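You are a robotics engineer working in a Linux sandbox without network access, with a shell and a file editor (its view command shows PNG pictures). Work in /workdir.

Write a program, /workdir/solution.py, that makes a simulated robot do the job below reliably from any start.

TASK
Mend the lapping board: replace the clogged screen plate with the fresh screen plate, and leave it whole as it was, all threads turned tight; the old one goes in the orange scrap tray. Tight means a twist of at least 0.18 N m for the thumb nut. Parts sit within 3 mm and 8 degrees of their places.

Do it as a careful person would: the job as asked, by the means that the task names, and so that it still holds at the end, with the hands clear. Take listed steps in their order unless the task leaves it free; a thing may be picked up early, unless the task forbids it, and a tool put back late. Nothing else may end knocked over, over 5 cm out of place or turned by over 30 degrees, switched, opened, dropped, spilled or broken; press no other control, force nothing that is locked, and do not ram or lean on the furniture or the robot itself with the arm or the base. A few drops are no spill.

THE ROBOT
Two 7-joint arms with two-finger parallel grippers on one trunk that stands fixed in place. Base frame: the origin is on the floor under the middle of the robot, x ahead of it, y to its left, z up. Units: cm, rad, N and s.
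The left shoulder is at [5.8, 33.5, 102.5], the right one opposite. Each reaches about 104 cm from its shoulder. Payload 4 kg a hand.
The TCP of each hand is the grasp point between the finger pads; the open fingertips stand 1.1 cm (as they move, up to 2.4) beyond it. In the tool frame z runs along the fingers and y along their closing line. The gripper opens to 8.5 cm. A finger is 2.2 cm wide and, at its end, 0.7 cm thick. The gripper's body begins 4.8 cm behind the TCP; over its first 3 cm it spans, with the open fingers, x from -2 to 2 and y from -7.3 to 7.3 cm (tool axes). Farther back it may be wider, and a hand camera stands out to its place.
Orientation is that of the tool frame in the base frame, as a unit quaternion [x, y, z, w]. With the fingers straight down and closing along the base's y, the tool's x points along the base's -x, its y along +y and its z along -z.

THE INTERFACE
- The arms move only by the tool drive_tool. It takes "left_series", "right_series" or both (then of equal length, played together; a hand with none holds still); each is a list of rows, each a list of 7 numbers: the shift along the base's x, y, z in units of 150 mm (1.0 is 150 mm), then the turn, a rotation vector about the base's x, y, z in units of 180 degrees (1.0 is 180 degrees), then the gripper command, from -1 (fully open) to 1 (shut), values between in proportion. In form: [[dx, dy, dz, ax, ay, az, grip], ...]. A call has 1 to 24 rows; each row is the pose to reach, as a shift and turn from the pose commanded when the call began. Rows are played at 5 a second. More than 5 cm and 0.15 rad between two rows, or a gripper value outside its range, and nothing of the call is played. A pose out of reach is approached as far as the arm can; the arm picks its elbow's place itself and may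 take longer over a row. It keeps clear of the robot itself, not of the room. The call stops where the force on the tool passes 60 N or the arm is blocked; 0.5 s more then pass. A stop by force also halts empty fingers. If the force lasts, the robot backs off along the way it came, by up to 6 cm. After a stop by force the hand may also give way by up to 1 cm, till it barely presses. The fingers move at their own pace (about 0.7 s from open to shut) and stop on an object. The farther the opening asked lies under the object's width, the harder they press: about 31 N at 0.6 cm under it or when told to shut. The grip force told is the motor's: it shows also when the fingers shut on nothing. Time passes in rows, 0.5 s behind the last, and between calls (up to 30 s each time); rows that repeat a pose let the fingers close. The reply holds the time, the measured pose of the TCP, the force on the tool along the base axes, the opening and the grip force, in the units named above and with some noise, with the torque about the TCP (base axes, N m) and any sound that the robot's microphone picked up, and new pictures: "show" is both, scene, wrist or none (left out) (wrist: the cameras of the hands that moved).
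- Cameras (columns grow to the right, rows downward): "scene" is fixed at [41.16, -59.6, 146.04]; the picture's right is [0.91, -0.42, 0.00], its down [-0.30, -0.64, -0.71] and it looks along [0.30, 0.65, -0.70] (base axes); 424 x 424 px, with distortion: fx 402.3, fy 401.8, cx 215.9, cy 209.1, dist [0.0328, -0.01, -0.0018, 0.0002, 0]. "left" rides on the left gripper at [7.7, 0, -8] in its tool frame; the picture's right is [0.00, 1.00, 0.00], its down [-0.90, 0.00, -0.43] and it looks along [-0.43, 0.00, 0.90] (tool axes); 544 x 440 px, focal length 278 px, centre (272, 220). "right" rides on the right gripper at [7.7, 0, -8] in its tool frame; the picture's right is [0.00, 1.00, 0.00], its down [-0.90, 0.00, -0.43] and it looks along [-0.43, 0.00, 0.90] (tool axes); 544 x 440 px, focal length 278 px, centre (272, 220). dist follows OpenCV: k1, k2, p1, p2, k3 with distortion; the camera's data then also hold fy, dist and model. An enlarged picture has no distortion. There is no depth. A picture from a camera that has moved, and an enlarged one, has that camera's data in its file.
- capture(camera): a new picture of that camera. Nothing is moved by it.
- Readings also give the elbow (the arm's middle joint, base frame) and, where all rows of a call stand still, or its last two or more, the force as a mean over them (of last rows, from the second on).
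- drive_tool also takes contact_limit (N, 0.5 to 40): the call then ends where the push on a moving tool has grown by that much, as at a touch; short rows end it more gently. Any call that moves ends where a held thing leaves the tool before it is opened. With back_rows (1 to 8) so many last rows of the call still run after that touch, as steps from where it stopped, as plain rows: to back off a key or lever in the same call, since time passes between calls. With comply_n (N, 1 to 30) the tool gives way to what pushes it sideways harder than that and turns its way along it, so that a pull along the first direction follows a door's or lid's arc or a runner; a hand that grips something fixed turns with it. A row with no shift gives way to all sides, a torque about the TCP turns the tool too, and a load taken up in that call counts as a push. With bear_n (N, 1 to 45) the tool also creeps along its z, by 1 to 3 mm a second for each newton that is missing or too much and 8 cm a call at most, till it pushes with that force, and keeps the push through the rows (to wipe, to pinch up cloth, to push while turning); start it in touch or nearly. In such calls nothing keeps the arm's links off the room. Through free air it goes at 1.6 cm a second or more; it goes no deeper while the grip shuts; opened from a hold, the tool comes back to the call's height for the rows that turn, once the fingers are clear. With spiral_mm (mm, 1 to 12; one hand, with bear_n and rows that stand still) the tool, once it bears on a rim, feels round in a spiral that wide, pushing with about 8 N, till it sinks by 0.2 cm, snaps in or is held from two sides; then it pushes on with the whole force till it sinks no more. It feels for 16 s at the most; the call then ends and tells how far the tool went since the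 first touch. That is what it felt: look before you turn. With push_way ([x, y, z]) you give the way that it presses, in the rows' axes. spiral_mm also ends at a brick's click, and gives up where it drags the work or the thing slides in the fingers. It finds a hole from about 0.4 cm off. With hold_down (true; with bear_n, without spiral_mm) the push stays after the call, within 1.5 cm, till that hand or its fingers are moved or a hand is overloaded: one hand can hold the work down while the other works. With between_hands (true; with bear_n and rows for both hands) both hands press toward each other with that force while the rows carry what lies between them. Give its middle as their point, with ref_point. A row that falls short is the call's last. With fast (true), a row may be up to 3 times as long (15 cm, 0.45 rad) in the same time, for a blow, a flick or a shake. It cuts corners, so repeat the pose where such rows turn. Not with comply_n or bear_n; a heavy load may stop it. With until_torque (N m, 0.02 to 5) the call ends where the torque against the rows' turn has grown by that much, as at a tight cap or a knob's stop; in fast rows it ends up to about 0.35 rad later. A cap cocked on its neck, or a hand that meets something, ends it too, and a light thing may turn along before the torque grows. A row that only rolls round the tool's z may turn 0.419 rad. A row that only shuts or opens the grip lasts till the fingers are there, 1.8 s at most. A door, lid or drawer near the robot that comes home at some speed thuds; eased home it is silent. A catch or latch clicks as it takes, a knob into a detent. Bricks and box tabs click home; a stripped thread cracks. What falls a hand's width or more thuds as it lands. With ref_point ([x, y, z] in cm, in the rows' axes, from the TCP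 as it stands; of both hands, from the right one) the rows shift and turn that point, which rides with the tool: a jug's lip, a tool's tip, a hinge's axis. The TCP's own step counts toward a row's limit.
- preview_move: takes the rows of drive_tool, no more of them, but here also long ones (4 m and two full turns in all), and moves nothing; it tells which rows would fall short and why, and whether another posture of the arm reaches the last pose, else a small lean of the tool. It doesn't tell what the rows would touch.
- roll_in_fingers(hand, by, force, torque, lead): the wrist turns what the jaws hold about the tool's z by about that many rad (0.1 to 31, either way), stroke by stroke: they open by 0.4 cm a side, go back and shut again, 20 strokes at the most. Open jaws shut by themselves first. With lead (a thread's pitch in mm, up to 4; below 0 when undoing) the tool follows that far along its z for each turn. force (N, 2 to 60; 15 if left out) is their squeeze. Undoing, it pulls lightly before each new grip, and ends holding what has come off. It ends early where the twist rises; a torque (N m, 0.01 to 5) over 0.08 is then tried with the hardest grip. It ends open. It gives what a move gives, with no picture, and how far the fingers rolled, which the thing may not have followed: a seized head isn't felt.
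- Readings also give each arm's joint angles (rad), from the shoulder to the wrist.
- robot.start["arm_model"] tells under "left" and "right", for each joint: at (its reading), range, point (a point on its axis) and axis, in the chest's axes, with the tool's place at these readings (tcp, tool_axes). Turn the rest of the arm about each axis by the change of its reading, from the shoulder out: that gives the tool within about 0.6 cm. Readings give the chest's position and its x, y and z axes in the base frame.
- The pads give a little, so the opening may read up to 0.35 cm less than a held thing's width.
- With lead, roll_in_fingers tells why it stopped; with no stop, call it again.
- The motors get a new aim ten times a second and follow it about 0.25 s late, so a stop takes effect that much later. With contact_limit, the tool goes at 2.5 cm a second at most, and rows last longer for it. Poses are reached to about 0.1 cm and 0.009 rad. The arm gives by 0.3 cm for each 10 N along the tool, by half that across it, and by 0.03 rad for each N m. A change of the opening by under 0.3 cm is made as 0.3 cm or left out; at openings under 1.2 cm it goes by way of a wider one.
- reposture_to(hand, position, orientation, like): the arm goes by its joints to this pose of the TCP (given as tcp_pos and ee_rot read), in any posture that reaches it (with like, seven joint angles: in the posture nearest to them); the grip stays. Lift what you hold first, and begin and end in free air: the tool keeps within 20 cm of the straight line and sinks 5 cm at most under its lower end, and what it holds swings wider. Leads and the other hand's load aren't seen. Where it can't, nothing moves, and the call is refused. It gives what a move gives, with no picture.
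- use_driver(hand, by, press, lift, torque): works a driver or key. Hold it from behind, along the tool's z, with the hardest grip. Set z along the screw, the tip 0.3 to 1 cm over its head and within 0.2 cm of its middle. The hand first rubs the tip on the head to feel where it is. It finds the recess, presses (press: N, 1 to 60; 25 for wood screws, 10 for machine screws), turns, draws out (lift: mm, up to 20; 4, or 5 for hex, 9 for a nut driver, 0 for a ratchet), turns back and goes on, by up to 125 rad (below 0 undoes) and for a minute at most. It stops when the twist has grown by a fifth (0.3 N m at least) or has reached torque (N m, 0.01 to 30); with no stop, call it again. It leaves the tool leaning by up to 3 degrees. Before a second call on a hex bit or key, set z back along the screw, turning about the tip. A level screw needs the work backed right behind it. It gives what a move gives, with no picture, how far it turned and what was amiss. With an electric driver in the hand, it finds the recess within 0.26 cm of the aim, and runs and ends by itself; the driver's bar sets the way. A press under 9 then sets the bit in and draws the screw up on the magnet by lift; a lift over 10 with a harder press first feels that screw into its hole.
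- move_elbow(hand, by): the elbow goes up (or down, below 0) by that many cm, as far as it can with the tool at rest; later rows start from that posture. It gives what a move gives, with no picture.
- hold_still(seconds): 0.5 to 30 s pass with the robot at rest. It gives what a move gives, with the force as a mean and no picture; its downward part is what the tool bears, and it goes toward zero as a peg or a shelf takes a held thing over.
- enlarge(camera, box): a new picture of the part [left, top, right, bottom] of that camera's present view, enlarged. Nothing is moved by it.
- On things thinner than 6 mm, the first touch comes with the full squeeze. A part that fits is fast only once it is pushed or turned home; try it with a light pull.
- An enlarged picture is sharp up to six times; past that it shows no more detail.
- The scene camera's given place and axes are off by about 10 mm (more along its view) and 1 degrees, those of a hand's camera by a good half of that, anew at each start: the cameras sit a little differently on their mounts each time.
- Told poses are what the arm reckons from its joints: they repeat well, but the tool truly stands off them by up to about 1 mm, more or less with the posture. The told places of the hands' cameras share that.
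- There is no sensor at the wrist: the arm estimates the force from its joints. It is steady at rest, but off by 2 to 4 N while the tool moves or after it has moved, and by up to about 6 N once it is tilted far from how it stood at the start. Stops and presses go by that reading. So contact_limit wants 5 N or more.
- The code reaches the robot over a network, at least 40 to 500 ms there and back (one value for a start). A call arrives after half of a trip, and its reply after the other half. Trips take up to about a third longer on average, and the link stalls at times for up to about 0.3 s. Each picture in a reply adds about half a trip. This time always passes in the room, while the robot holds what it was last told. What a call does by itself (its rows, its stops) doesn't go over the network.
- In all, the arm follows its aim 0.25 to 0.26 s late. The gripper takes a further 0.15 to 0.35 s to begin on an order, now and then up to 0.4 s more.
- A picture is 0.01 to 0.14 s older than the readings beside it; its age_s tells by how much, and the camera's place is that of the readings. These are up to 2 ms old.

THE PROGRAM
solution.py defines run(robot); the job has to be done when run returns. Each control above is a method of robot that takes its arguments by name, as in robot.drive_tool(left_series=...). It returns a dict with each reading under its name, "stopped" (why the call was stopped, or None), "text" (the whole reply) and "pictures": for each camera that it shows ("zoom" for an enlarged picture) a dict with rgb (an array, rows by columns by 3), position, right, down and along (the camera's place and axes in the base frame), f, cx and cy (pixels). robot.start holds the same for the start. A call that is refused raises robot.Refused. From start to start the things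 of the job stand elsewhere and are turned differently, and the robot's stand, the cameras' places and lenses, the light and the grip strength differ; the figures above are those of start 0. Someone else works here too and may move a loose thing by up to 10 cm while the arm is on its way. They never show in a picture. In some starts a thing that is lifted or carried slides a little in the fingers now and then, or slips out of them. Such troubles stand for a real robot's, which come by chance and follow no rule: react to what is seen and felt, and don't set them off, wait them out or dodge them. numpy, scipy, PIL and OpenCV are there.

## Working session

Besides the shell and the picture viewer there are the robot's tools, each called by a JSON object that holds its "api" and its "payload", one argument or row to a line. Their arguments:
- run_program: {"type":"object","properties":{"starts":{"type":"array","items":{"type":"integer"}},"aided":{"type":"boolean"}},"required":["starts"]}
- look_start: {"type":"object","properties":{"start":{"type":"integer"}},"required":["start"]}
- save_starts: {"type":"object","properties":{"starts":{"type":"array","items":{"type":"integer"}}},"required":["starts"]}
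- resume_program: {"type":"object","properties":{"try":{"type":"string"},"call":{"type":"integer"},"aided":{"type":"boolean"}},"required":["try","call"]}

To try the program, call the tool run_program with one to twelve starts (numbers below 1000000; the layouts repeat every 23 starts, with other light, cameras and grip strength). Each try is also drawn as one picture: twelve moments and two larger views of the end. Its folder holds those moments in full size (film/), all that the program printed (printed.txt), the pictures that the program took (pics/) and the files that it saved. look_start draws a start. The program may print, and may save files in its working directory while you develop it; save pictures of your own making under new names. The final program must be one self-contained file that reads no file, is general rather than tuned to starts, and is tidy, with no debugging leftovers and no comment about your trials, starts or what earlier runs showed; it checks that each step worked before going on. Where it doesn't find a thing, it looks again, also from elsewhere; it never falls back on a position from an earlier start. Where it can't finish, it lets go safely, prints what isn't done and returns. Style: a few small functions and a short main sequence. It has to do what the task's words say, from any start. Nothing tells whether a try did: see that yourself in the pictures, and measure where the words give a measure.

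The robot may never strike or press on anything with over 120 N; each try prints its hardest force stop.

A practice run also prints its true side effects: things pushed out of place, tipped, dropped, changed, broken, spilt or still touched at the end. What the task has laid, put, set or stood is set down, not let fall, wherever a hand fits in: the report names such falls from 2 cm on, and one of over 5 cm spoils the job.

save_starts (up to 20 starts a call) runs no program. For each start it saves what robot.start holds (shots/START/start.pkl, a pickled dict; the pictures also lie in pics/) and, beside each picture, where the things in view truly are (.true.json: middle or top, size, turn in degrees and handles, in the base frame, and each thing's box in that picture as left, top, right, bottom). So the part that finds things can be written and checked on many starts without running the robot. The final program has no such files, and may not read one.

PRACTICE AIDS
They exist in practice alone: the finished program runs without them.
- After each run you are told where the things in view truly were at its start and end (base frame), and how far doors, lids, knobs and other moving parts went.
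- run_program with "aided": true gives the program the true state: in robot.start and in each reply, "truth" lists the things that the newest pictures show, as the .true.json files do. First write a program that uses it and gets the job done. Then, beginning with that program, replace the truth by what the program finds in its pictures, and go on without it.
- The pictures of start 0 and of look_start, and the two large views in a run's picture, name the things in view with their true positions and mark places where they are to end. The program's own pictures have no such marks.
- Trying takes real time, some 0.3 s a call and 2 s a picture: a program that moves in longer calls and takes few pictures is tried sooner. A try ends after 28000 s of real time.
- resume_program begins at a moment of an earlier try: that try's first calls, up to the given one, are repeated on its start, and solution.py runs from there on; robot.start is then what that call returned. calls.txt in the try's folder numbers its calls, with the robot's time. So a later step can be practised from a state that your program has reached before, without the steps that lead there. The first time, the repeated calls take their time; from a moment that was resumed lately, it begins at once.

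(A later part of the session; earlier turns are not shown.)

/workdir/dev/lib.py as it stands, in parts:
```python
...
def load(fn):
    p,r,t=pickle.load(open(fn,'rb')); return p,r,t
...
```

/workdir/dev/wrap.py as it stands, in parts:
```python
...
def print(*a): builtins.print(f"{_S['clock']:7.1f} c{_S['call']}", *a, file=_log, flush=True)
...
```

```bash
cd /workdir && cat src/d_hand.py
```

```text
# ---------------------------------------------------------------- moving

FLIP = np.diag([-1.0, 1.0, -1.0])
CAMERA = np.array([[0, 0.9027, 0.4302, -7.7], [1, 0, 0, 0], [0, 0.4302, -0.9027, 8], [0, 0, 0, 1]])
WRIST, REACH, YAW_RANGE = 30.95, 72.5, 2.5
CLEAR = STUD_TIP + 1.3
WIDE_OPEN, FINGER_ROOM = 8.5, 1.4


def finger_length(width):
    """How far the fingertips stand beyond the TCP at this opening."""
    return 2.38 - 0.023 * (width - 1.2) ** 2


class Hand:
    """An arm with its gripper and camera. In the hand's frame z points to the wrist and the camera lies toward -x."""

    def __init__(self, robot, side, sign):
        self.robot, self.side = robot, side
        self.shoulder = np.add(robot.start["chest position"], [5.8, 33.5 * sign, 0])
        self.rest, self.middle_yaw = (40, 42 * sign, 100), 2.8 * sign
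        self.correction, self.calibrated = np.eye(4), False
        self.opening, self.load, self.hold, self.bias = WIDE_OPEN, None, None, None
        self.read(robot.start)

    def read(self, reply):
        self.at = pose(reply[self.side + "_tcp_pos"])
        self.at[:3, :3] = Rotation.from_quat(reply[self.side + "_ee_rot"]).as_matrix() @ FLIP
        self.width = reply[self.side + "_gripper_width"]
        wound = self.middle_yaw - np.sign(self.middle_yaw) * reply[self.side + "_joint angles"][6]
        self.yaw = wound + wrap(yaw_of(self.at) - wound)
        if self.load:
            self.load.at = self.at @ self.hold
            if self.width < self.load.shape.grip.width - 0.6:
                thing, self.load = self.load, None
                raise Mishap(f"the {thing.name} has left the fingers")
        return reply

    def coordinates(self, at):
        """Place, yaw, pitch and roll, with the yaw counted so that the wrist can turn there."""
        yaw, pitch, roll = Rotation.from_matrix(at[:3, :3]).as_euler("ZYX")
        near = self.yaw if abs(wrap(yaw - self.yaw)) < 0.2 else self.middle_yaw
        return np.r_[at[:3, 3], near + wrap(yaw - near), pitch, roll]

    def stretch(self, at):
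        return np.linalg.norm(at[:3, 3] + WRIST * at[:3, 2] - self.shoulder)

    def strain(self, at):
        """How awkward a pose is for the arm; over 100 where it can't be taken."""
        stretch, turn = self.stretch(at), abs(wrap(yaw_of(at) - self.middle_yaw))
        return 100 * (stretch > REACH or turn > YAW_RANGE) + 0.3 * max(stretch - REACH + 3, 0) + 0.3 * turn

    def effort(self, at):
        return self.strain(at) + 0.2 * abs(self.coordinates(at)[3] - self.yaw)

    def pose_for(self, goal):
        """The easiest pose of the hand that brings its load to the goal."""
        options = [alike @ inv(self.hold) for alike in self.load.shape.alike(goal)]
        return min(options, key=lambda at: self.effort(self.raised(at)))

    def within_reach(self, at):
        arm = at[:3, 3] + WRIST * at[:3, 2] - self.shoulder
        share = np.sqrt(REACH ** 2 - arm[2] ** 2) / np.linalg.norm(arm[:2])
        return shifted(at, min(share - 1, 0) * arm * [1, 1, 0])

    def outward(self, at):
        """The yaw at which the camera stands on the side away from the shoulder."""
        way = self.shoulder - at[:3, 3]
        return np.arctan2(way[1], way[0])

    def raised(self, at, floor=CLEAR):
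        """The pose, lifted till fingers and load pass over everything."""
        points = [apply(at, [(-1.1, 0, -2.4), (1.1, 0, -2.4)])]
        if self.load:
            points.append(apply(at @ self.hold, self.load.shape.corners))
        return shifted(at, max(floor - np.vstack(points)[:, 2].min(), 0) * UP)

    def drive(self, steps, **limits):
        """Play shifts and turns that count from the present pose; gives why that was stopped, if it was."""
        rows = [[*map(float, np.divide(step, [15, 15, 15, PI, PI, PI])), 1 - 2 * self.opening / WIDE_OPEN] for step in steps]
        return self.read(self.robot.drive_tool(**{self.side + "_series": rows}, **limits))["stopped"]

    def go(self, target):
        count = 99
        while count > 22:
            start = self.coordinates(self.at)
            change = self.coordinates(target) - start
            count = int(max(np.linalg.norm(change[:3]) / 4, np.linalg.norm(change[3:]) / 0.12)) + 1
            path = [pose(c[:3], *c[3:]) for c in start + np.outer(np.arange(1, min(count, 22) + 1) / count, change)]
            steps = [np.r_[p[:3, 3] - start[:3], rotvec(p @ inv(self.at))] for p in path]
            if self.drive(steps + 2 * steps[-1:]):
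                raise Mishap(f"the {self.side} arm was stopped on its way")

    def align(self, target):
        for _ in range(3):
            if apart(self.at, target) > 0.035 or np.linalg.norm(rotvec(target @ inv(self.at))) > 0.005:
                self.go(target)

    def travel(self, target):
        if self.raised(self.at)[2, 3] > self.at[2, 3] + 0.3:
            self.go(self.raised(self.at))
        self.go(self.raised(target))

    def push(self, by, force):
        """A slow straight move that ends at a touch; gives whether it went all the way."""
        count = min(int(np.linalg.norm(by) / 0.4) + 1, 24)
        return not self.drive([np.r_[by, 0, 0, 0] * (k + 1) / count for k in range(count)], contact_limit=force)

    def feel_to(self, z, force, beyond=0.0):
        """Go up or down to this height, trying on after a touch while that gains way; gives how far above it ends."""
        for _ in range(4):
            before = self.at[2, 3]
            arrived = self.push((z - beyond - before) * UP, force)
            if arrived or abs(self.at[2, 3] - before) < 0.3 or abs(self.at[2, 3] - z) < 0.2:
                break
        return self.at[2, 3] - z

    def lower(self, target, slack, feelers):
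        """Lower the load till it stands at its goal; where it catches on the way, try again a little aside."""
        hover = self.raised(target)[2, 3] - target[2, 3]
        for aside in feelers:
            above = shifted(target, aside + hover * UP)
            self.go(above)
            self.align(above)
            gap = self.feel_to(target[2, 3], 5, beyond=0.9)
            if gap < -0.6:
                raise Mishap(f"the {self.load.name} found nothing to stand on")
            if gap < slack:
                return
            hover = gap + 0.3
        raise Mishap(f"the {self.load.name} stopped short of its place")

    def set_fingers(self, opening):
        self.opening = opening
        self.drive([np.zeros(6)])

    def stroke(self, angle, rise, opening, **limits):
        """Set the fingers, then roll the wrist."""
        self.opening, count = opening, int(abs(angle) / 0.4) + 1
        return self.drive([np.array([0, 0, rise, 0, 0, angle]) * k / count for k in range(count + 1)], **limits)

    def screw(self, angle, twist):
        """Turn what lies between the fingers down its thread; gives whether the twist (N m) was reached."""
        reply = self.robot.roll_in_fingers(hand=self.side, by=angle, force=30, torque=twist, lead=10 * THREAD_PITCH)
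        self.read(reply)
        self.opening = self.width
        return "torque" in (reply["stopped"] or "")

    def straddle(self, target, thing):
        """Bring the open fingers down around the thing."""
        self.travel(target)
        self.align(self.raised(target))
        if self.feel_to(target[2, 3], 7) > 0.25:
            raise Mishap(f"the fingers met something above the {thing.name}")

    def check_width(self, thing):
        if abs(self.width - thing.shape.grip.width) > 0.4:
            raise Mishap(f"the fingers have not got the {thing.name}")

    def take(self, thing, hold):
        """Note the thing as held, and how it looks while its place is still known; gives whether it looks right."""
        self.check_width(thing)
        self.load, self.hold, thing.at, thing.seated = thing, hold, self.at @ hold, False
        seen = self.sight(thing, (0.8, 0.1, 0.5, 0, 0.1, 0.02))
        right = seen is not None and thing.shape.moved(seen, thing.at) < 0.7
        self.bias = inv(seen) @ thing.at if right else np.eye(4)
        return right

    def let_go(self):
        self.load = None
        self.set_fingers(min(self.width + FINGER_ROOM, WIDE_OPEN))

    def retire(self):
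        if np.linalg.norm(self.at[:3, 3] - self.rest) > 3:
            self.travel(shifted(self.at, max(90 - self.at[2, 3], 0) * UP - 0.15 * (self.at[:3, 3] - self.shoulder) * [1, 1, 0]))
            self.go(pose(self.rest, self.middle_yaw))

    def boxes(self, thing):
        """What of the hand and its load may hide that thing from the camera."""
        half, tip = self.width / 2, -finger_length(self.width)
        own = [((-2, -7.3, 4.8), (2, 7.3, 15)), ((-1.2, half, tip), (1.2, half + 1.3, 2)), ((-1.2, -half - 1.3, tip), (1.2, -half, 2)),
               ((-1.8, half, 1), (1.8, 7.5, 9)), ((-1.8, -7.5, 1), (1.8, -half, 9))]
        boxes = [(self.at, np.array(low), np.array(high)) for low, high in own]
        if self.load and self.load is not thing:
            boxes.append((self.load.at, self.load.shape.low - 0.3, self.load.shape.high + 0.3))
        return boxes

    def view(self, thing=None, margin=0.0):
        """A new picture: the whole view, or the part around a thing."""
        if thing is None:
            picture = self.robot.capture(camera=self.side)["pictures"][self.side]
        else:
            local = np.vstack([thing.shape.edges[:, :3] + margin * np.array([x, y, 0]) for x in (-1, 1) for y in (-1, 1)])
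            points = apply(inv(self.at @ CAMERA @ self.correction) @ thing.at, local)
            pixels = (272, 220) + 278 * points[:, :2] / points[:, 2:].clip(1)
            low, high = pixels.min(0).clip(0, (544, 440)), pixels.max(0).clip(0, (544, 440))
            size = np.clip(np.max((high - low) / (544, 440)), 1 / 6, 1) * np.array([544, 440])
            corner = ((low + high - size) / 2).clip(0, (544, 440) - size)
            box = [float(v) for v in np.floor(np.r_[corner, corner + size])]
            picture = self.robot.enlarge(camera=self.side, box=box)["pictures"]["zoom"]
        return View(picture, self.at @ CAMERA, self.correction, self.boxes(thing))

    def sight(self, thing, span, least=0.4):
        """The thing's pose from a new picture, if it is seen near where it should be."""
        span = np.multiply(span, (1, 1, 1, 1, 1, thing.shape.turns != ROUND))
        at, score = fit(self.view(thing, span[0] + 0.4), thing.shape.edges, thing.at, span)
        return at if score >= least else None

    def study_load(self):
        """See whether the load has slid in the fingers."""
        thing = self.load
        for span in ((0.8, 0.1, 0.5, 0, 0.15, 0.02), (2.0, 0.1, 1.2, 0, 0.5, 0.02)):
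            seen = self.sight(thing, span)
            if seen is not None:
                if thing.shape.moved(seen @ self.bias, thing.at) > 0.12:
                    thing.at = seen @ self.bias
                    self.hold = inv(self.at) @ thing.at
                return
```

```bash
cd /workdir && cat src/e_job.py; cat dev/wrap.py dev/build.sh dev/brief.sh
```

```text
# ---------------------------------------------------------------- the workplace

LEANS = (0, 0.2, 0.35, 0.5, 0.6, -0.2, -0.35)
STROKE, TWISTS = 5.4, (0.3, 0.25, 0.21)
FEELERS = [(0, 0, 0)] + [(0.16 * np.cos(k * PI / 3), 0.16 * np.sin(k * PI / 3), 0) for k in (0, 3, 1, 4, 2, 5)]
ATTEMPTS = 7


def seat(z, x=0.0, yaw=0.0):
    return pose((x, 0, z - BASE_TOP), yaw)


def upright(thing):
    """The thing's pose as it will be once level fingers have shut on it."""
    y = thing.shape.grip.y
    return pose(apply(thing.at, (0, y, 0)), yaw_of(thing.at)) @ pose((0, -y, 0))


def settled(thing):
    """The pose that the thing takes when it is left to itself: off its studs, the fence tips onto its pads."""
    if thing.shape is not FENCE or thing.seated:
        return thing.at
    return thing.at @ pose((0, 1.6, -1.9), roll=FENCE_TIPS_BY) @ pose((0, -1.6, 1.9))


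def grasp_on(thing, yaw, lean):
    """The pose of the hand in the frame of the thing."""
    grip, corner = thing.shape.grip, 1.1 * abs(np.sin(lean))
    depth = min(grip.depth, min(grip.deepest, upright(thing)[2, 3] - TABLE - 0.12) - corner)
    return pose((0, grip.y, 0), yaw) @ pose((-grip.shift, 0, -depth), pitch=lean) @ pose(finger_length(grip.width) * UP)


def finger_points(grip):
    """Points on the outside of the opened fingers and their knuckles, in the hand's frame."""
    inner, tip = (grip.width + FINGER_ROOM) / 2, -finger_length(grip.width)
    spots = [(inner, tip), (inner + 0.8, tip), (inner + 1.4, tip + 1.5), (inner + 2.2, 2), (7.3, 4.6)]
    return np.array([(x, side * y, z) for x in (-1.1, 0, 1.1) for side in (-1, 1) for y, z in spots])


class Bench:
    """Where the things are, and the ways to find and to move them."""

    def __init__(self, robot):
        self.hands = [Hand(robot, "left", 1), Hand(robot, "right", -1)]
        self.hand = self.hands[0]
        self.board, self.tray = Thing("lapping board", BOARD), Thing("scrap tray", TRAY)
        self.fresh = Thing("fresh screen plate", FRESH_PLATE, seat(77.0))
        self.old = Thing("clogged screen plate", OLD_PLATE, seat(77.0), True)
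        self.fence = Thing("guide fence", FENCE, seat(79.0), True)
        self.studs, self.clamps, self.collars, self.nuts = (
            [Thing(name, shape, seat(z, x, PI / 2), True) for x in (-STUD_X, STUD_X)]
            for name, shape, z in (("stud", STUD, STUD_TIP), ("screen clamp", CLAMP, 78.2),
                                   ("nylon collar", COLLAR, 79.8), ("thumb nut", NUT, 81.3)))
        self.things = [self.board, self.tray, self.fresh, self.old, self.fence,
                       *self.studs, *self.clamps, *self.collars, *self.nuts]
        self.table, self.kept_free = None, []

    def use(self, hand):
        for other in self.hands:
            if other is not hand:
                other.retire()
        self.hand = hand
        return hand

    def follow_board(self):
        for thing in self.things:
            if thing.seated:
                thing.at = self.board.at @ thing.seat

    # ------------------------------------------------------------ finding

    def pick_out(self, thing, views, heights, near=None):
        twins = [other.at for other in self.things if other is not thing and other.shape is thing.shape]
        at, score = max((search(view, thing.shape, z, near, twins) for view in views for z in heights), key=lambda s: s[1])
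        if score > 0.12:
            thing.at = at
        return score > 0.12

    def survey(self):
        """Find board, tray and fresh plate, set the hand cameras right on a nut and map the bare table."""
        left, right = self.hands
        wanted, shots = [(self.board, BASE_TOP), (self.tray, TRAY_RIM), (self.fresh, REST_TOP + 0.8)], []
        for places in ([(right, 63, -22), (left, 63, 34), (right, 55, -14), (left, 55, 16)],
                       [(left, 68, 20), (right, 68, -30), (left, 60, 50), (right, 66, -6)]):
            for hand, x, y in places:
                hand.travel(hand.within_reach(pose((x, y, 106), PI, 0.2)))
                shots.append((hand, hand.view()))
            wanted = [(thing, z) for thing, z in wanted if not self.pick_out(thing, [view for _, view in shots], [z])]
            if not wanted:
                break
        else:
            raise Trouble(f"the {wanted[0][0].name} was not found")
        self.follow_board()
        for hand in (right, left):
            nut = min(self.nuts, key=lambda nut: hand.stretch(nut.at))
            if hand.stretch(nut.at) < REACH + 7:
                self.persist(f"the {hand.side} camera could not be set right", self.calibrate, self.use(hand), nut)
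        for hand, view in shots:
            view.camera = view.told @ hand.correction
        self.table = np.any([bare_table(view) for _, view in shots], axis=0)

    def calibrate(self, hand, nut):
        """Look at the nut from several sides, and find the camera mount that makes all sights agree."""
        def misfit(x):
            gaps = [apply(inv(told @ twist(x[:6])), (*x[6:], height)) for told, _ in sights]
            gaps = [np.r_[(p[:2] - q[:2] * p[2] / q[2]) / 0.02, (p[2] - q[2]) / 0.2] for p, (_, q) in zip(gaps, sights)]
            return np.r_[np.ravel(gaps), x[:3] / 0.6, x[3:6] / 0.012]

        self.follow_board()
        sights, height, expected = [], nut.at[2, 3], nut.at
        for turn, offset in ((0, (7.7, 0, 9)), (0, (8, 3, 13)), (-1.4, (2, 0, 5)), (0, (2, 0, 4.5)), (1.4, (2, 0, 4.5))):
            hand.travel(hand.within_reach(pose(nut.at[:3, 3], hand.outward(nut.at) + turn) @ pose(offset)))
            view = hand.view(nut, 2.4)
            at, score = fit(view, NUT.edges, nut.at, (2.2, 2.2, 1.2, 0, 0, 0))
            if score > 0.4:
                sights.append((view.told, apply(inv(view.camera), at[:3, 3])))
                solved = least_squares(misfit, np.r_[np.zeros(6), at[:2, 3]])
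                hand.correction, nut.at = twist(solved.x[:6]), pose((*solved.x[6:], height))
        hand.calibrated = len(sights) == 5 and np.std(solved.fun[:-6]) < 1.5
        if not hand.calibrated:
            hand.correction = np.eye(4)
            self.look_for(hand, self.board)
            raise Mishap("the sights of the nut do not agree")
        self.board.at = shifted(self.board.at, nut.at[:3, 3] - expected[:3, 3])
        self.follow_board()

    def look_for(self, hand, thing):
        """Search from above, first where the thing was and then farther and farther around."""
        last, thing.seated = thing.at[:3, 3].copy(), False
        heights = {BOARD: [BASE_TOP], TRAY: [TRAY_RIM], FENCE: [TABLE + 1.6]}.get(thing.shape)
        heights = heights or [TABLE + thing.shape.size[2], REST_TOP + thing.shape.size[2]]
        for x, y in ((0, 0), (-12, 0), (10, 0), (0, -20), (0, 20), (-12, -20), (-12, 20)):
            place = last[0] + x - 3, last[1] + y, 104 if thing.shape.long else 95
            hand.travel(hand.within_reach(pose(place, PI, 0.2)))
            if self.pick_out(thing, [hand.view()], heights, last):
                if thing.shape is FENCE:
                    thing.at = settled(Thing("", FENCE, at=pose((*thing.at[:2, 3], TABLE + 1.9), yaw_of(thing.at))))
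                return self.follow_board()
        raise Trouble(f"the {thing.name} is nowhere to be seen")

    def find(self, hand, thing, like):
        """Measure the thing from close by, with the hand turned like the given pose; search if it is not there."""
        across = thing.shape.grip is None and thing.shape.long
        offset = (5, 0, 15) if across else (1, 0, 13) if thing.shape.long else (7, 0, 6.5)
        hand.travel(hand.within_reach(pose(thing.at[:3, 3]) @ pose(-like[:3, 3]) @ like @ pose(offset)))
        if thing.seated:
            self.see(hand, self.board)
        self.see(hand, thing)

    def see(self, hand, thing):
        shape = thing.shape
        span = (0.6 if thing.seated else 1.2,) * 2 + (0.7 * (shape is NUT and thing.seated), 0, 0)
        at = hand.sight(thing, span + (0.08 if shape.long else 0.25,))
        if at is None:
            self.look_for(hand, self.board if shape is STUD else thing)
            raise Mishap(f"the {thing.name} was not where it was expected")
        thing.at = at
        if thing is self.board:
            self.follow_board()

    def find_across(self, hand, thing):
        """Measure the board or the tray past a long load, which is held crosswise over its middle."""
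        lean = hand.coordinates(hand.at)[4]
        likes = [pose(thing.at[:3, 3], yaw_of(thing.at) + turn, lean) for turn in (-PI / 2, PI / 2)]
        self.find(hand, thing, min(likes, key=lambda like: hand.effort(like @ pose((5, 0, 15)))))

    # ------------------------------------------------------------ planning

    def crowding(self, thing, at):
        """How many points of a hand at this pose would lie in other things."""
        points, count = apply(at, finger_points(thing.shape.grip)), 0
        for other in self.things:
            if other is not thing:
                local = apply(inv(other.at), points)
                count += np.sum(np.all(np.abs(local[:, :2]) < other.shape.high[:2] + 0.2, axis=1) & (local[:, 2] < 0))
        return count

    def plan(self, thing, goal=None):
        """The hand and the grasp that suit both the thing as it lies and its goal."""
        def hover(at):
            return shifted(at, max(CLEAR + 2.7 - at[2, 3], 0) * UP)

        options, ends = [], max(thing.shape.turns, 2)
        for hand, k, lean in product([hand for hand in self.hands if hand.calibrated], range(ends), LEANS):
            grasp = grasp_on(thing, 2 * PI * k / ends, lean)
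            at = upright(thing) @ grasp
            cost = hand.strain(hover(at)) + 3 * abs(lean) + (lean < 0) + 0.5 * (hand is not self.hand)
            if cost < 100 and goal is not None:
                cost += min(hand.strain(hover(alike @ grasp)) for alike in thing.shape.alike(goal))
            if cost < 100:
                options.append((cost + 2 * self.crowding(thing, at), hand, grasp))
        return min(options, key=lambda option: option[0])[1:] if options else None

    def free_spot(self, hand, thing, hold):
        """A pose on the bare table, near the thing and with room for the fingers."""
        points = floor_plan(TABLE + thing.shape.size[2], PLAN_CELL)
        free = self.table.astype(np.uint8)
        taken = [(other.at, other.shape) for other in self.things if other is not thing] + self.kept_free
        for at, shape in taken:
            corners = (apply(at, shape.corners)[:, :2] - points[0, 0, :2]) / PLAN_CELL
            cv2.fillConvexPoly(free, cv2.convexHull(np.round(corners).astype(np.int32)), 0)
        room = cv2.distanceTransform(free, cv2.DIST_L2, 5) * PLAN_CELL
        fingers = apply(inv(hold), finger_points(thing.shape.grip))
        low, high = thing.shape.low, thing.shape.high
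        needed = np.vstack([patch(low[0], high[0], low[1], high[1]), fingers[fingers[:, 2] < 1.5]])
        best = None, np.inf
        for turn in (pose(yaw=yaw) for yaw in np.arange(0, 2 * PI, PI / 24)):
            at = turn @ inv(hold)
            twisted = abs(wrap(yaw_of(at) - hand.middle_yaw))
            stretch = np.linalg.norm(points + apply(at, WRIST * UP) + (CLEAR - TABLE) * UP - hand.shoulder, axis=-1)
            spare = cv2.erode(room, stamp(apply(turn, needed), PLAN_CELL).astype(bool).astype(np.uint8))
            cost = (np.linalg.norm(points - thing.at[:3, 3], axis=-1) + 8 * (3 - spare).clip(0) + 3 * twisted
                    + 2 * (stretch - REACH + 6).clip(0))
            cost[(spare < 0.9) | (stretch > REACH - 0.7) | (twisted > YAW_RANGE - 0.2)] = np.inf
            if cost.min() < best[1]:
                best = shifted(turn, points[np.unravel_index(cost.argmin(), cost.shape)]), cost.min()
        if best[0] is None:
            raise Trouble(f"there is no room on the table for the {thing.name}")
        return best[0]

    # ------------------------------------------------------------ carrying

    def persist(self, failure, step, *arguments):
        for _ in range(ATTEMPTS):
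            try:
                return step(*arguments)
            except Mishap as mishap:
                print(f"Trying again: {mishap}.")
                if self.hand.load is None and self.hand.opening == 0:
                    self.hand.let_go()
        raise Trouble(failure)

    def fetch(self, thing, goal=None):
        """Have the thing in a hand, lifted clear."""
        if self.hand.load is not thing:
            plan = self.plan(thing, goal)
            if plan is None:
                raise Trouble(f"the {thing.name} is out of reach")
            hand, grasp = self.use(plan[0]), plan[1]
            hand.opening = thing.shape.grip.width + FINGER_ROOM
            self.find(hand, thing, upright(thing) @ grasp)
            target = upright(thing) @ grasp
            hand.straddle(target, thing)
            hand.set_fingers(0)
            if not hand.take(thing, shifted(inv(grasp), (inv(hand.at) @ target)[:3, 3] * (1, 0, 1))):
                hand.let_go()
                raise Mishap(f"the {thing.name} lies amiss in the fingers")
        if self.hand.feel_to(self.hand.raised(self.hand.at)[2, 3], 10) < -0.3:
            self.hand.feel_to(self.hand.at[2, 3] - 5, 5)
            self.hand.let_go()
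            raise Mishap(f"the {thing.name} would not come up")
        return self.hand

    def set_down(self, hand, goal, slack, feelers=FEELERS[:1], nudge=None):
        """Lower the load to its goal and let go once it stands there."""
        thing = hand.load
        hand.travel(hand.pose_for(goal))
        hand.study_load()
        hand.lower(hand.pose_for(goal), slack, np.dot(feelers, goal[:3, :3].T))
        if nudge is not None:
            hand.push(nudge, 5)
        hand.let_go()
        thing.at = pose((*thing.at[:2, 3], goal[2, 3]), yaw_of(thing.at))

    def park(self, thing):
        hand = self.fetch(thing)
        spot = self.free_spot(hand, thing, hand.hold)
        try:
            self.set_down(hand, spot, 0.5)
        except Mishap:
            if hand.load:
                self.kept_free.append((spot, thing.shape))
            raise
        thing.at = settled(thing)
        self.find(hand, thing, hand.at)

    def scrap(self, plate):
        def floor():
            return self.tray.at @ pose((TRAY_FLOOR + plate.shape.size[2] - TRAY_RIM) * UP)

        hand = self.fetch(plate, floor())
        self.find_across(hand, self.tray)
        self.set_down(hand, floor(), 0.9)
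        self.find(hand, plate, hand.at)
        self.see(hand, self.tray)
        if np.any(np.abs(apply(inv(self.tray.at) @ plate.at, plate.shape.corners)[:, :2]) > TRAY.high[:2]):
            raise Mishap(f"the {plate.name} is not in the tray")

    def mount(self, part, above=0.0):
        """Put the part over its stud or studs, that much above its seat."""
        hand = self.fetch(part, self.board.at @ part.seat)
        if part.shape.long:
            self.find_across(hand, self.board)
        else:
            stud = self.studs[int(part.seat[0, 3] > 0)]
            self.find(hand, stud, hand.pose_for(self.board.at @ part.seat))
            self.board.at = shifted(self.board.at, (stud.at - self.board.at @ stud.seat)[:3, 3])
        # The rail of the fence just fits between the clamps, so they are set as far apart as their holes allow.
        outward = 0.2 * np.sign(part.seat[0, 3]) * self.board.at[:3, 0] if part.shape is CLAMP else None
        self.set_down(hand, shifted(self.board.at @ part.seat, above * UP), 0.3 if above else 0.6, FEELERS, outward)
        part.seated = True
        self.find(hand, part, hand.at)
        goal = self.board.at @ part.seat
        turned = part.shape.turns != ROUND and abs(wrap(yaw_of(part.at) - yaw_of(goal), PI)) > 0.04
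        if apart(part.at, goal) > 0.25 or turned:
            raise Mishap(f"the {part.name} does not sit true")

    # ------------------------------------------------------------ the nuts

    def hand_for(self, nut):
        return min((hand for hand in self.hands if hand.calibrated), key=lambda hand: hand.stretch(nut.at))

    def draw_near(self, nut):
        """Draw this end of the board a little toward the robot if an upright hand can't work there."""
        for _ in range(3):
            hand = self.hand_for(nut)
            excess = hand.stretch(shifted(self.board.at @ nut.seat, 4 * UP)) - REACH + 0.4
            if excess < 0:
                return
            toward = -self.board.at[:3, 1] * np.sign(self.board.at[0, 1])
            like = pose(yaw=np.arctan2(toward[1], toward[0]), pitch=0.2)
            self.use(hand).opening = NUT.grip.width + FINGER_ROOM
            self.find(hand, nut, like)
            hand.straddle(pose(nut.at[:3, 3]) @ like @ pose((finger_length(NUT.grip.width) - 1.1) * UP), nut)
            hand.set_fingers(0)
            before = hand.at
            hand.push(toward * min(1.2 * excess + 0.8, 4.5), 35)
            hand.let_go()
            self.board.at = shifted(self.board.at, 0.5 * (hand.at - before)[:3, 3])
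            self.look_for(hand, self.board)
            self.find_across(hand, self.board)
        raise Trouble("the board can't be brought within reach")

    def wind_up(self, nut, sense):
        """Set the open fingers around the nut, with the wrist wound back for a stroke in that sense."""
        hand = self.use(self.hand_for(nut))
        hand.opening = NUT.grip.width + FINGER_ROOM
        self.find(hand, nut, pose(yaw=hand.outward(nut.at)))
        hand.straddle(pose(nut.at[:3, 3], hand.middle_yaw - sense * STROKE / 2) @ grasp_on(nut, 0, 0), nut)
        return hand, nut.at[2, 3] - (self.board.at @ nut.seat)[2, 3]

    def unscrew(self, nut):
        """Undo the nut stroke by stroke, till a light pull takes it off."""
        hand, undone = self.wind_up(nut, 1)
        seated_z, rise = hand.at[2, 3] - undone, THREAD_PITCH * STROKE / (2 * PI)
        for _ in range(12):
            hand.stroke(STROKE, rise, 0)
            hand.check_width(nut)
            undone = min(undone + rise, THREAD_LENGTH)
            if undone > THREAD_LENGTH - 0.02 and hand.push(UP, 6):
                return hand.take(nut, inv(grasp_on(nut, 0, 0)))
            hand.stroke(-STROKE, seated_z + undone - hand.at[2, 3], NUT.grip.width + FINGER_ROOM)
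        raise Mishap("the thumb nut has not come off")

    def tighten(self, nut):
        """Run the nut down in long strokes, then turn it on till the twist is reached."""
        hand, undone = self.wind_up(nut, -1)
        rise = THREAD_PITCH * STROKE / (2 * PI)
        for _ in range(min(int(undone / rise), 6)):
            if hand.stroke(-STROKE, -rise, 0, until_torque=0.5):
                break
            hand.check_width(nut)
            hand.stroke(STROKE, 0, NUT.grip.width + FINGER_ROOM)
        hand.screw(18, TWISTS[0])
        reached = any(hand.screw(3, twist) for twist in TWISTS)
        self.find(hand, nut, pose(yaw=hand.outward(nut.at)))
        if nut.at[2, 3] - (self.board.at @ nut.seat)[2, 3] > 0.15 or not reached:
            raise Mishap("the thumb nut is not tight on its collar")

    def finish(self):
        """Put down what is still held and take the hands away."""
        if self.hand.load:
            self.persist("", self.park, self.hand.load)
        if self.hand.opening == 0:
            self.hand.let_go()
        for hand in self.hands:
            hand.retire()


# ---------------------------------------------------------------- the job

def take_off(bench, part):
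    if part.shape is NUT:
        bench.persist("a thumb nut could not be undone", bench.unscrew, part)
    bench.persist(f"the {part.name} could not be taken off", bench.park, part)


def put_on(bench, part):
    above = THREAD_LENGTH * (part.shape is NUT)
    bench.persist(f"the {part.name} is not on the board", bench.mount, part, above)
    if part.shape is NUT:
        bench.persist("a thumb nut is not tight", bench.tighten, part)


def mend(bench):
    bench.survey()
    for nut in bench.nuts:
        bench.persist("the board is out of reach", bench.draw_near, nut)
    hand, grasp = bench.plan(bench.fence)
    bench.kept_free = [(bench.free_spot(hand, bench.fence, inv(grasp)), FENCE)]
    for part in (bench.nuts[0], bench.collars[0], bench.nuts[1], bench.collars[1]):
        take_off(bench, part)
    bench.kept_free = []
    for part in (bench.fence, *bench.clamps):
        take_off(bench, part)
    bench.persist("the clogged plate is not in the tray", bench.scrap, bench.old)
    for part in (bench.fresh, *bench.clamps, bench.fence, *bench.collars, *bench.nuts):
        put_on(bench, part)


def run(robot):
    bench = Bench(robot)
    try:
        mend(bench)
        print("The board is mended.")
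    except Trouble as trouble:
        print(f"Not finished: {trouble}.")
    bench.finish()


# ================= development wrapper =================
import builtins, pickle, time, traceback, json
_log = open('log.txt', 'w')
_S = {'clock': 0, 'truth': None, 'n': 0, 'call': 0, 'fit': 0}
def print(*a): builtins.print(f"{_S['clock']:7.1f} c{_S['call']}", *a, file=_log, flush=True)
def _r(v, n=2): return np.round(np.asarray(v, float), n).tolist()
def _p(at):
    return f"{_r(at[:3,3])} {_r(np.degrees(Rotation.from_matrix(at[:3,:3]).as_euler('ZYX')),1)}"
_read = Hand.read
def read(self, reply):
    _S['clock'] = reply.get('clock', 0); _S['last'] = reply
    if reply.get('stopped'):
        print('   stop', self.side, reply[self.side + '_tcp_pos'], 'F', reply[self.side + '_wrist_force'], 'w', reply[self.side + '_gripper_width'], reply['stopped'].split(';')[0].replace('the force on the tool changed by as much as was asked', 'contact'))
    extra = [l for l in reply.get('text', '').split('\n') if l and not l.startswith(('clock', 'left_', 'right_', 'chest', 'stopped')) and 'joints allow' not in l]
    if extra and not reply.get('pictures'): print('   TEXT', extra)
    return _read(self, reply)
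Hand.read = read
def _truth(name, at):
    t = _S['truth'] or []
    t = t['things'] if isinstance(t, dict) else t
    c = [x for x in t if x['name'] == name and 'centre' in x]
    if not c: return ''
    x = min(c, key=lambda x: np.linalg.norm(np.array(x['centre'][:2]) - at[:2, 3]))
    return f"| true {x['centre']} yaw {x['yaw']} tilt {x['tilt']}"
_fit = fit
def fit(view, edges, guess, span):
    t0 = time.process_time(); at, score = _fit(view, edges, guess, span); _S['fit'] += 1
    name = next((k for k, v in globals().items() if isinstance(v, Shape) and v.edges is edges), '?')
    tn = {'NUT': 'thumb nut', 'COLLAR': 'nylon collar', 'CLAMP': 'screen clamp', 'FENCE': 'guide fence', 'BOARD': 'lapping board', 'TRAY': 'scrap tray', 'OLD_PLATE': 'clogged screen plate', 'FRESH_PLATE': 'fresh screen plate'}.get(name)
    d = inv(guess) @ at
    print(f"  fit{_S['fit']} {name} {score:.2f} {_p(at)} d={_r(d[:3,3])} {_r(np.degrees(rotvec(d)),1)}", _truth(tn, at))
    ok, jpg = cv2.imencode('.png', view.rgb)
    pickle.dump(dict(png=jpg, told=view.told, camera=view.camera, focal=view.focal, centre=view.centre, boxes=view.boxes, name=name, guess=guess, span=span, at=at, score=score, truth=_S['truth']), open(f"fit{_S['fit']:03d}.pkl", 'wb'))
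    return at, score
_search = search
def search(view, shape, z, near, others=()):
    t0 = time.process_time(); at, score = _search(view, shape, z, near, others); _S['n'] += 1
    name = next(k for k, v in globals().items() if v is shape)
    print(f"  search{_S['n']} {name} {score:.2f}", _p(at) if at is not None else None, f"{time.process_time()-t0:.1f}s")
    ok, jpg = cv2.imencode('.png', view.rgb)
    pickle.dump(dict(png=jpg, told=view.told, camera=view.camera, focal=view.focal, centre=view.centre, boxes=view.boxes, name=name, z=z, near=near, others=others, at=at, score=score, truth=_S['truth']), open(f"search{_S['n']:03d}.pkl", 'wb'))
    return at, score
def _trace(cls, name, after=None):
    f = getattr(cls, name)
    def g(self, *a, **k):
        print(name.upper(), [x.name if isinstance(x, Thing) else x.side if isinstance(x, Hand) else _p(x) if isinstance(x, np.ndarray) and x.shape == (4, 4) else x for x in a])
        r = f(self, *a, **k)
        if after: print('  ->', after(self, r))
        return r
    setattr(cls, name, g)
for _n in ('park', 'scrap', 'mount', 'unscrew', 'tighten', 'look_for', 'draw_near'): _trace(Bench, _n)
_trace(Bench, 'calibrate', lambda s, r: f"{_r(s.hand.correction[:3,3])} {_r(np.degrees(rotvec(s.hand.correction)))}")
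_trace(Hand, 'let_go', lambda s, r: _p(s.at))
_trace(Hand, 'take', lambda s, r: f"{s.side} {_p(s.at)} w {s.width} gf {_S['last'][s.side+'_grip_force']} stretch {s.stretch(s.at):.1f}")
_study = Hand.study_load
def study_load(self):
    h = self.hold; _study(self)
    if h is not self.hold:
        d = inv(h) @ self.hold; print('SLID', self.load.name, 'hand-frame', _r((self.hold - h)[:3, 3]), _r(np.degrees(rotvec(d)), 1))
Hand.study_load = study_load
_stroke = Hand.stroke
def stroke(self, *a, **k):
    r = _stroke(self, *a, **k); L = _S['last']
    print('   stroke', _r(self.coordinates(self.at)), 'w', self.width, 'F', L[self.side + '_wrist_force'], 'T', L[self.side + '_wrist_torque'], 'j7', L[self.side + '_joint angles'][6])
    return r
Hand.stroke = stroke
_free_spot = Bench.free_spot
def free_spot(self, hand, thing, hold):
    r = _free_spot(self, hand, thing, hold); print('  spot', thing.name, _p(r)); return r
Bench.free_spot = free_spot
class _Robot:
    def __init__(self, robot): self._r = robot; self.start = robot.start; self.Refused = robot.Refused
    def __getattr__(self, name):
        def f(**k):
            _S['call'] += 1
            r = getattr(self._r, name)(**k)
            if r.get('truth') and r.get('pictures'): _S['truth'] = r['truth']
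            return r
        return f
_persist = Bench.persist
def persist(self, failure, step, *a):
    r = _persist(self, failure, step, *a)
    state = dict(things=[(t.at, t.seated) for t in self.things], table=self.table, kept=[k[0] for k in self.kept_free], hand=self.hands.index(self.hand),
                 hands=[(h.correction, h.calibrated, h.opening, self.things.index(h.load) if h.load else None, (h.hold, h.bias)) for h in self.hands])
    pickle.dump(state, open(f"state{_S['call']:04d}.pkl", 'wb'))
    return r
Bench.persist = persist
def restore(bench, state):
    for t, (at, seated) in zip(bench.things, state['things']): t.at, t.seated = at, seated
    bench.table = state['table']; bench.kept_free = [(k, FENCE) for k in state['kept']]; bench.hand = bench.hands[state['hand']]
    for h, (c, ok, opening, load, hold) in zip(bench.hands, state['hands']):
        h.correction, h.calibrated, h.opening, h.load, (h.hold, h.bias) = c, ok, opening, None if load is None else bench.things[load], hold
_run = run
def run(robot):
    try: _run(_Robot(robot))
    except Exception:
        print(traceback.format_exc()); raise
    print('END')
#!/bin/bash
# build.sh            -> clean solution;  build.sh dev [extra.py] -> with the logging wrapper
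cd /workdir
cat src/[a-z]_*.py > clean.py
if [ "$1" = dev ]; then cat clean.py dev/wrap.py $2 > solution.py; else cp clean.py solution.py; fi
python3 -m py_compile solution.py && python3 -m pyflakes clean.py 2>/dev/null; wc -l clean.py
#!/bin/bash
# brief.sh run_dir... : only the unusual lines of a log
for d in "$@"; do echo "== $d"; grep -E "Trying|Not finished|Traceback|Error|LOOK_FOR|TEXT|SLID|END|NOTE|mended" $d/log.txt | grep -v "fingers rolled" | cut -c1-${W:-170} | sed 's/stopped in row/row/; s/ (left hand)//; s/ (right hand)//'; done
```

```bash
cd /workdir && head -60 runs/017_start71/log.txt | cut -c1-260; ls runs/017_start71 | grep -v -E "^(fit|search|state)"; head -40 runs/017_start71/calls.txt | cut -c1-220
```

```text
   21.7 c10   search1 BOARD 0.15 [69.48, 12.78, 75.2] [-96.8, 0.0, 0.0] 2.1s
   21.7 c10   search2 BOARD 0.48 [71.77, 12.12, 75.2] [-109.3, 0.0, 0.0] 2.2s
   21.7 c10   search3 BOARD 0.32 [72.42, 14.09, 75.2] [-106.8, 0.0, 0.0] 2.2s
   21.7 c10   search4 BOARD 0.43 [72.1, 12.78, 75.2] [-106.8, 0.0, 0.0] 2.2s
   21.7 c10   search5 TRAY 0.67 [69.57, -14.67, 76.8] [0.0, 0.0, 0.0] 0.8s
   21.7 c10   search6 TRAY 0.10 [70.28, 12.76, 76.8] [67.7, 0.0, 0.0] 0.8s
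   21.7 c10   search7 TRAY 0.42 [69.21, -14.32, 76.8] [0.0, 0.0, 0.0] 0.8s
   21.7 c10   search8 TRAY 0.37 [68.5, -13.61, 76.8] [0.0, 0.0, 0.0] 0.8s
   21.7 c10   search9 FRESH_PLATE 0.05 [52.18, -19.75, 76.0] [90.2, 0.0, 0.0] 1.5s
   21.7 c10   search10 FRESH_PLATE 0.28 [78.28, 39.12, 76.0] [160.4, 0.0, 0.0] 1.5s
   21.7 c10   search11 FRESH_PLATE 0.05 [64.07, -41.21, 76.0] [82.7, 0.0, 0.0] 1.5s
   21.7 c10   search12 FRESH_PLATE 0.13 [78.57, 39.7, 76.0] [160.4, 0.0, 0.0] 1.5s
   44.4 c12 CALIBRATE ['right', 'thumb nut']
   46.9 c14   fit1 NUT 0.74 [68.94, 3.7, 82.04] [-19.3, 0.0, 0.0] d=[0.12, 1.11, 0.74] [0.0, 0.0, 0.0] | true [69.1, 3.2, 80.5] yaw -108.0 tilt 0
   49.4 c16   fit2 NUT 0.73 [68.92, 3.7, 81.46] [0.0, 0.0, 0.0] d=[-0.02, 0.0, 0.16] [0.0, 0.0, 0.0] | true [69.1, 3.2, 80.5] yaw -108.0 tilt 0
   54.0 c18   fit3 NUT 0.71 [69.43, 3.34, 81.26] [0.0, 0.0, 0.0] d=[0.45, -0.28, -0.04] [0.0, 0.0, 0.0] | true [69.1, 3.2, 80.5] yaw -108.0 tilt 0
   58.6 c20   fit4 NUT 0.62 [69.12, 3.18, 81.36] [0.0, 0.0, 0.0] d=[0.08, -0.02, 0.06] [0.0, 0.0, 0.0] | true [69.1, 3.2, 80.5] yaw -108.0 tilt 0
   63.2 c22   fit5 NUT 0.69 [69.07, 3.13, 81.3] [0.0, 0.0, 0.0] d=[-0.01, -0.07, -0.0] [0.0, 0.0, 0.0] | true [69.1, 3.2, 80.5] yaw -108.0 tilt 0
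   63.2 c22   -> [0.38, -0.23, 0.64] [-0.21, 0.26, 0.53]
   70.3 c24 CALIBRATE ['left', 'thumb nut']
   74.2 c25    TEXT ['left hand out of reach, approached as far as the arm can: row 11 (row 11: joint 1 at its end (1 is at the shoulder); short by 2.0 cm and 0.017 rad)']
   74.2 c26   fit6 NUT 0.71 [68.93, 3.37, 82.5] [-19.3, 0.0, 0.0] d=[-0.21, 0.13, 1.2] [0.0, 0.0, 0.0] | true [69.1, 3.2, 80.5] yaw -108.0 tilt 0
   76.3 c27    TEXT ['left hand out of reach, approached as far as the arm can: row 1 (row 1: joint 1 at its end (1 is at the shoulder); short by 2.6 cm and 0.017 rad)']
   76.3 c28   fit7 NUT 0.73 [68.94, 3.34, 81.43] [0.0, 0.0, 0.0] d=[0.0, -0.03, 0.13] [0.0, 0.0, 0.0] | true [69.1, 3.2, 80.5] yaw -108.0 tilt 0
   78.2 c29    TEXT ['left hand out of reach, approached as far as the arm can: row 1 (row 1: joint 1 at its end (1 is at the shoulder); short by 0.5 cm and 0.07 rad)']
   78.2 c30   fit8 NUT 0.77 [69.07, 3.47, 81.35] [0.0, 0.0, 0.0] d=[0.0, 0.05, 0.05] [0.0, 0.0, 0.0] | true [69.1, 3.2, 80.5] yaw -108.0 tilt 0
   80.4 c31    TEXT ['left hand out of reach, approached as far as the arm can: row 1 (row 1: joint 1 at its end (1 is at the shoulder); short by 2.7 cm and 0.017 rad)']
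   80.4 c32   fit9 NUT 0.77 [69.61, 3.42, 81.38] [0.0, 0.0, 0.0] d=[-0.02, -0.03, 0.08] [0.0, 0.0, 0.0] | true [69.1, 3.2, 80.5] yaw -108.0 tilt 0
   82.3 c33    TEXT ['left hand out of reach, approached as far as the arm can: row 1 (row 1: joint 1 at its end (1 is at the shoulder); short by 0.7 cm and 0.087 rad)']
   82.3 c34   fit10 NUT 0.78 [69.36, 3.51, 81.38] [0.0, 0.0, 0.0] d=[0.02, -0.02, 0.08] [0.0, 0.0, 0.0] | true [69.1, 3.2, 80.5] yaw -108.0 tilt 0
   82.3 c34   -> [-0.28, -0.75, 0.92] [0.13, -0.27, 0.22]
   82.3 c34 DRAW_NEAR ['thumb nut']
   85.5 c36   fit11 BOARD 0.71 [72.47, 13.11, 75.2] [-108.9, 0.0, 0.0] d=[-0.09, -0.24, 0.0] [0.0, 0.0, 0.4] | true [72.3, 12.7, 77.5] yaw -108.0 tilt 0
   85.5 c37   fit12 NUT 0.70 [75.68, 22.54, 81.35] [-18.9, 0.0, 0.0] d=[-0.03, -0.03, 0.05] [0.0, 0.0, 0.0] | true [75.4, 22.2, 80.5] yaw -108.0 tilt 0
   98.8 c44 LET_GO []
  100.7 c45   -> [74.78, 22.52, 82.62] [160.3, 12.6, -0.1]
  100.7 c45 LOOK_FOR ['left', 'lapping board']
  104.3 c47    TEXT ['left hand out of reach, approached as far as the arm can: row 6 (row 6: joint 1 at its end (1 is at the shoulder); short by 0.3 cm and 0.0 rad)']
  104.3 c48   search13 BOARD 0.53 [72.1, 13.43, 75.2] [-106.8, 0.0, 0.0] 2.2s
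  109.2 c50   fit13 BOARD 0.70 [72.25, 13.24, 75.2] [-107.7, 0.0, 0.0] d=[0.14, 0.2, 0.0] [0.0, 0.0, -0.8] | true [72.0, 12.9, 77.5] yaw -107.0 tilt 0
  109.2 c50 DRAW_NEAR ['thumb nut']
  109.2 c50   spot guide fence [59.0, 15.5, 75.9] [-120.0, 0.0, 0.0]
  109.2 c50 UNSCREW ['thumb nut']
  112.0 c52   fit14 BOARD 0.86 [72.05, 13.13, 75.2] [-107.5, 0.0, 0.0] d=[0.17, -0.16, 0.0] [0.0, 0.0, 0.1] | true [72.0, 12.9, 77.5] yaw -107.0 tilt 0
  112.0 c53   fit15 NUT 0.68 [75.11, 22.79, 81.31] [-17.5, 0.0, 0.0] d=[0.01, 0.14, 0.01] [0.0, 0.0, -0.0] | true [75.0, 22.4, 80.5] yaw -107.0 tilt 0
  134.6 c60    stroke [75.09, 22.36, 82.4, 5.5, -0.0, -0.01] w 2.83 F [-0.9, -5.0, 0.8] T [0.06, -0.15, -0.01] j7 -2.768
  142.1 c61    stroke [75.08, 22.82, 82.38, 0.1, -0.01, -0.0] w 4.23 F [-0.2, 0.5, 1.1] T [-0.17, -0.06, -0.09] j7 2.56
  149.2 c62    stroke [75.05, 22.4, 82.5, 5.5, -0.0, -0.01] w 2.8 F [-0.1, -4.4, 0.9] T [0.12, -0.11, -0.11] j7 -2.754
  156.4 c63    stroke [75.08, 22.84, 82.42, 0.1, -0.0, -0.01] w 4.31 F [0.3, -0.3, 0.0] T [-0.04, -0.01, 0.05] j7 2.564
  163.6 c64    stroke [75.08, 22.37, 82.59, 5.5, -0.01, -0.01] w 2.83 F [1.8, -4.7, 1.5] T [-0.24, 0.04, -0.1] j7 -2.763
  171.0 c65    stroke [75.11, 22.86, 82.49, 0.1, -0.01, -0.01] w 4.23 F [-0.3, 0.3, 0.1] T [-0.02, 0.02, -0.02] j7 2.569
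  177.9 c66    stroke [75.07, 22.35, 82.61, 5.5, -0.01, -0.01] w 2.88 F [3.5, -5.7, 0.5] T [-0.23, 0.04, 0.03] j7 -2.775
  185.4 c67    stroke [75.05, 22.79, 82.68, 0.1, -0.0, -0.01] w 4.28 F [-0.2, 0.3, 0.2] T [-0.19, -0.02, -0.04] j7 2.569
  192.5 c68    stroke [75.06, 22.37, 82.81, 5.5, -0.0, -0.01] w 2.8 F [0.8, -5.2, 1.9] T [-0.09, 0.06, 0.06] j7 -2.77
  199.9 c69    stroke [75.07, 22.85, 82.67, 0.1, -0.0, -0.01] w 4.2 F [0.8, 1.4, 2.4] T [-0.27, 0.15, 0.06] j7 2.571
  207.2 c70    stroke [75.02, 22.38, 82.82, 5.5, -0.01, -0.01] w 2.8 F [0.6, -4.3, 1.9] T [-0.21, 0.07, -0.02] j7 -2.738
  214.6 c71    stroke [75.1, 22.85, 82.78, 0.1, -0.0, -0.01] w 4.31 F [-1.7, 0.0, 0.8] T [0.05, -0.14, 0.07] j7 2.569
  221.7 c72    stroke [75.07, 22.37, 82.91, 5.5, -0.01, -0.01] w 2.88 F [0.6, -4.4, 1.8] T [-0.39, 0.01, -0.16] j7 -2.777
  229.1 c73    stroke [75.1, 22.78, 82.86, 0.1, -0.0, -0.01] w 4.23 F [-0.9, -0.5, 1.5] T [0.03, -0.17, 0.09] j7 2.578
  236.3 c74    stroke [75.09, 22.4, 82.96, 5.5, -0.01, -0.01] w 2.88 F [0.3, -5.3, 1.3] T [-0.09, 0.06, 0.04] j7 -2.747
calls.txt
film
film.png
log.txt
pics
printed.txt
solution.py
1 5.5 s drive_tool
2 7.8 s drive_tool
3 8.3 s capture
4 14.2 s drive_tool
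5 16.4 s drive_tool
6 16.8 s capture
7 18.9 s drive_tool
8 19.3 s capture
9 21.7 s drive_tool
10 22.1 s capture
11 41.7 s drive_tool
12 44.4 s drive_tool
13 46.9 s drive_tool
14 47.3 s enlarge
15 49.4 s drive_tool
16 49.8 s enlarge
17 54.0 s drive_tool
18 54.4 s enlarge
19 58.6 s drive_tool
20 59.0 s enlarge
21 63.2 s drive_tool
22 63.6 s enlarge
23 66.2 s drive_tool
24 70.3 s drive_tool
25 74.2 s drive_tool
26 74.6 s enlarge
27 76.3 s drive_tool
28 76.7 s enlarge
29 78.2 s drive_tool
30 78.8 s enlarge
31 80.4 s drive_tool
32 80.7 s enlarge
33 82.3 s drive_tool
34 82.7 s enlarge
35 85.5 s drive_tool
36 85.9 s enlarge
37 86.6 s enlarge
38 88.6 s drive_tool
39 90.1 s drive_tool
40 91.6 s drive_tool
```

```bash
cd /workdir && python3 - <<'E'
import pickle, json
s=pickle.load(open('shots/2/start.pkl','rb'))
print(s.keys())
print(json.dumps(s['arm_model'],indent=None)[:3000])
E
ls runs | tail -20; ls shots | wc -l
```

```text
dict_keys(['stopped', 'text', 'clock', 'left_tcp_pos', 'left_ee_rot', 'left_wrist_force', 'left_wrist_torque', 'left_gripper_width', 'left_grip_force', 'left_joint angles', 'left_elbow', 'right_tcp_pos', 'right_ee_rot', 'right_wrist_force', 'right_wrist_torque', 'right_gripper_width', 'right_grip_force', 'right_joint angles', 'right_elbow', 'chest position', 'chest axes', 'pictures', 'arm_model'])
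{"left": {"at": [2.35602, -0.77056, 1.37706, 1.51425, 0.76725, 1.7462, 2.25584], "range": [[-3.05433, 3.05433], [-2.19911, 2.19911], [-3.05433, 3.05433], [0.03491, 2.53073], [-3.05433, 3.05433], [-2.04204, 2.04204], [-3.05433, 3.05433]], "point": [[6.0, 33.0, -12.84], [6.38, 32.62, 0.0], [17.19, 42.53, 15.1], [27.15, 52.66, 30.63], [39.73, 36.54, 34.7], [46.32, 28.46, 36.55], [46.31, 28.45, 19.8]], "axis": [[0.0, 0.0, -1.0], [0.7072, -0.707, 0.0], [0.4925, 0.4926, 0.7175], [0.634, 0.3618, -0.6835], [0.6232, -0.7624, 0.1745], [0.7742, 0.6329, 0.0], [0.0, 0.0, -1.0]], "slides": [false, false, false, false, false, false, false], "tcp": [46.31, 28.45, 5.6], "tool_axes": [[-1.0, -0.0002, 0.0], [-0.0002, 1.0, 0.0], [0.0, 0.0, -1.0]]}, "right": {"at": [0.05725, 0.30665, -0.56025, 1.4029, 0.16005, 1.47637, 2.52706], "range": [[-3.05433, 3.05433], [-2.19911, 2.19911], [-3.05433, 3.05433], [0.03491, 2.53073], [-3.05433, 3.05433], [-2.04204, 2.04204], [-3.05433, 3.05433]], "point": [[6.0, -33.0, -12.84], [6.03, -33.54, 0.0], [12.41, -33.81, 20.06], [18.4, -32.93, 40.21], [35.04, -20.49, 38.38], [43.66, -14.42, 37.4], [43.66, -14.37, 20.65]], "axis": [[0.0, 0.0, 1.0], [-0.0573, 0.9984, 0.0], [-0.3014, -0.0173, -0.9533], [-0.5542, 0.8168, 0.1604], [-0.8153, -0.5715, 0.0929], [-0.5738, 0.819, 0.0018], [-0.0002, -0.0023, 1.0]], "slides": [false, false, false, false, false, false, false], "tcp": [43.66, -14.34, 6.45], "tool_axes": [[-1.0, 0.0034, -0.0002], [0.0034, 1.0, 0.0023], [0.0002, 0.0023, -1.0]]}}
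011_start13
011_start15
011_start19
011_start8
013_start1
014_start0
014_start1
015_start0
015_start8
016_start8
017_start71
017_start73
017_start75
017_start79
017_start82
017_start84
017_start85
017_start86
017_start88
017_start90
40
```

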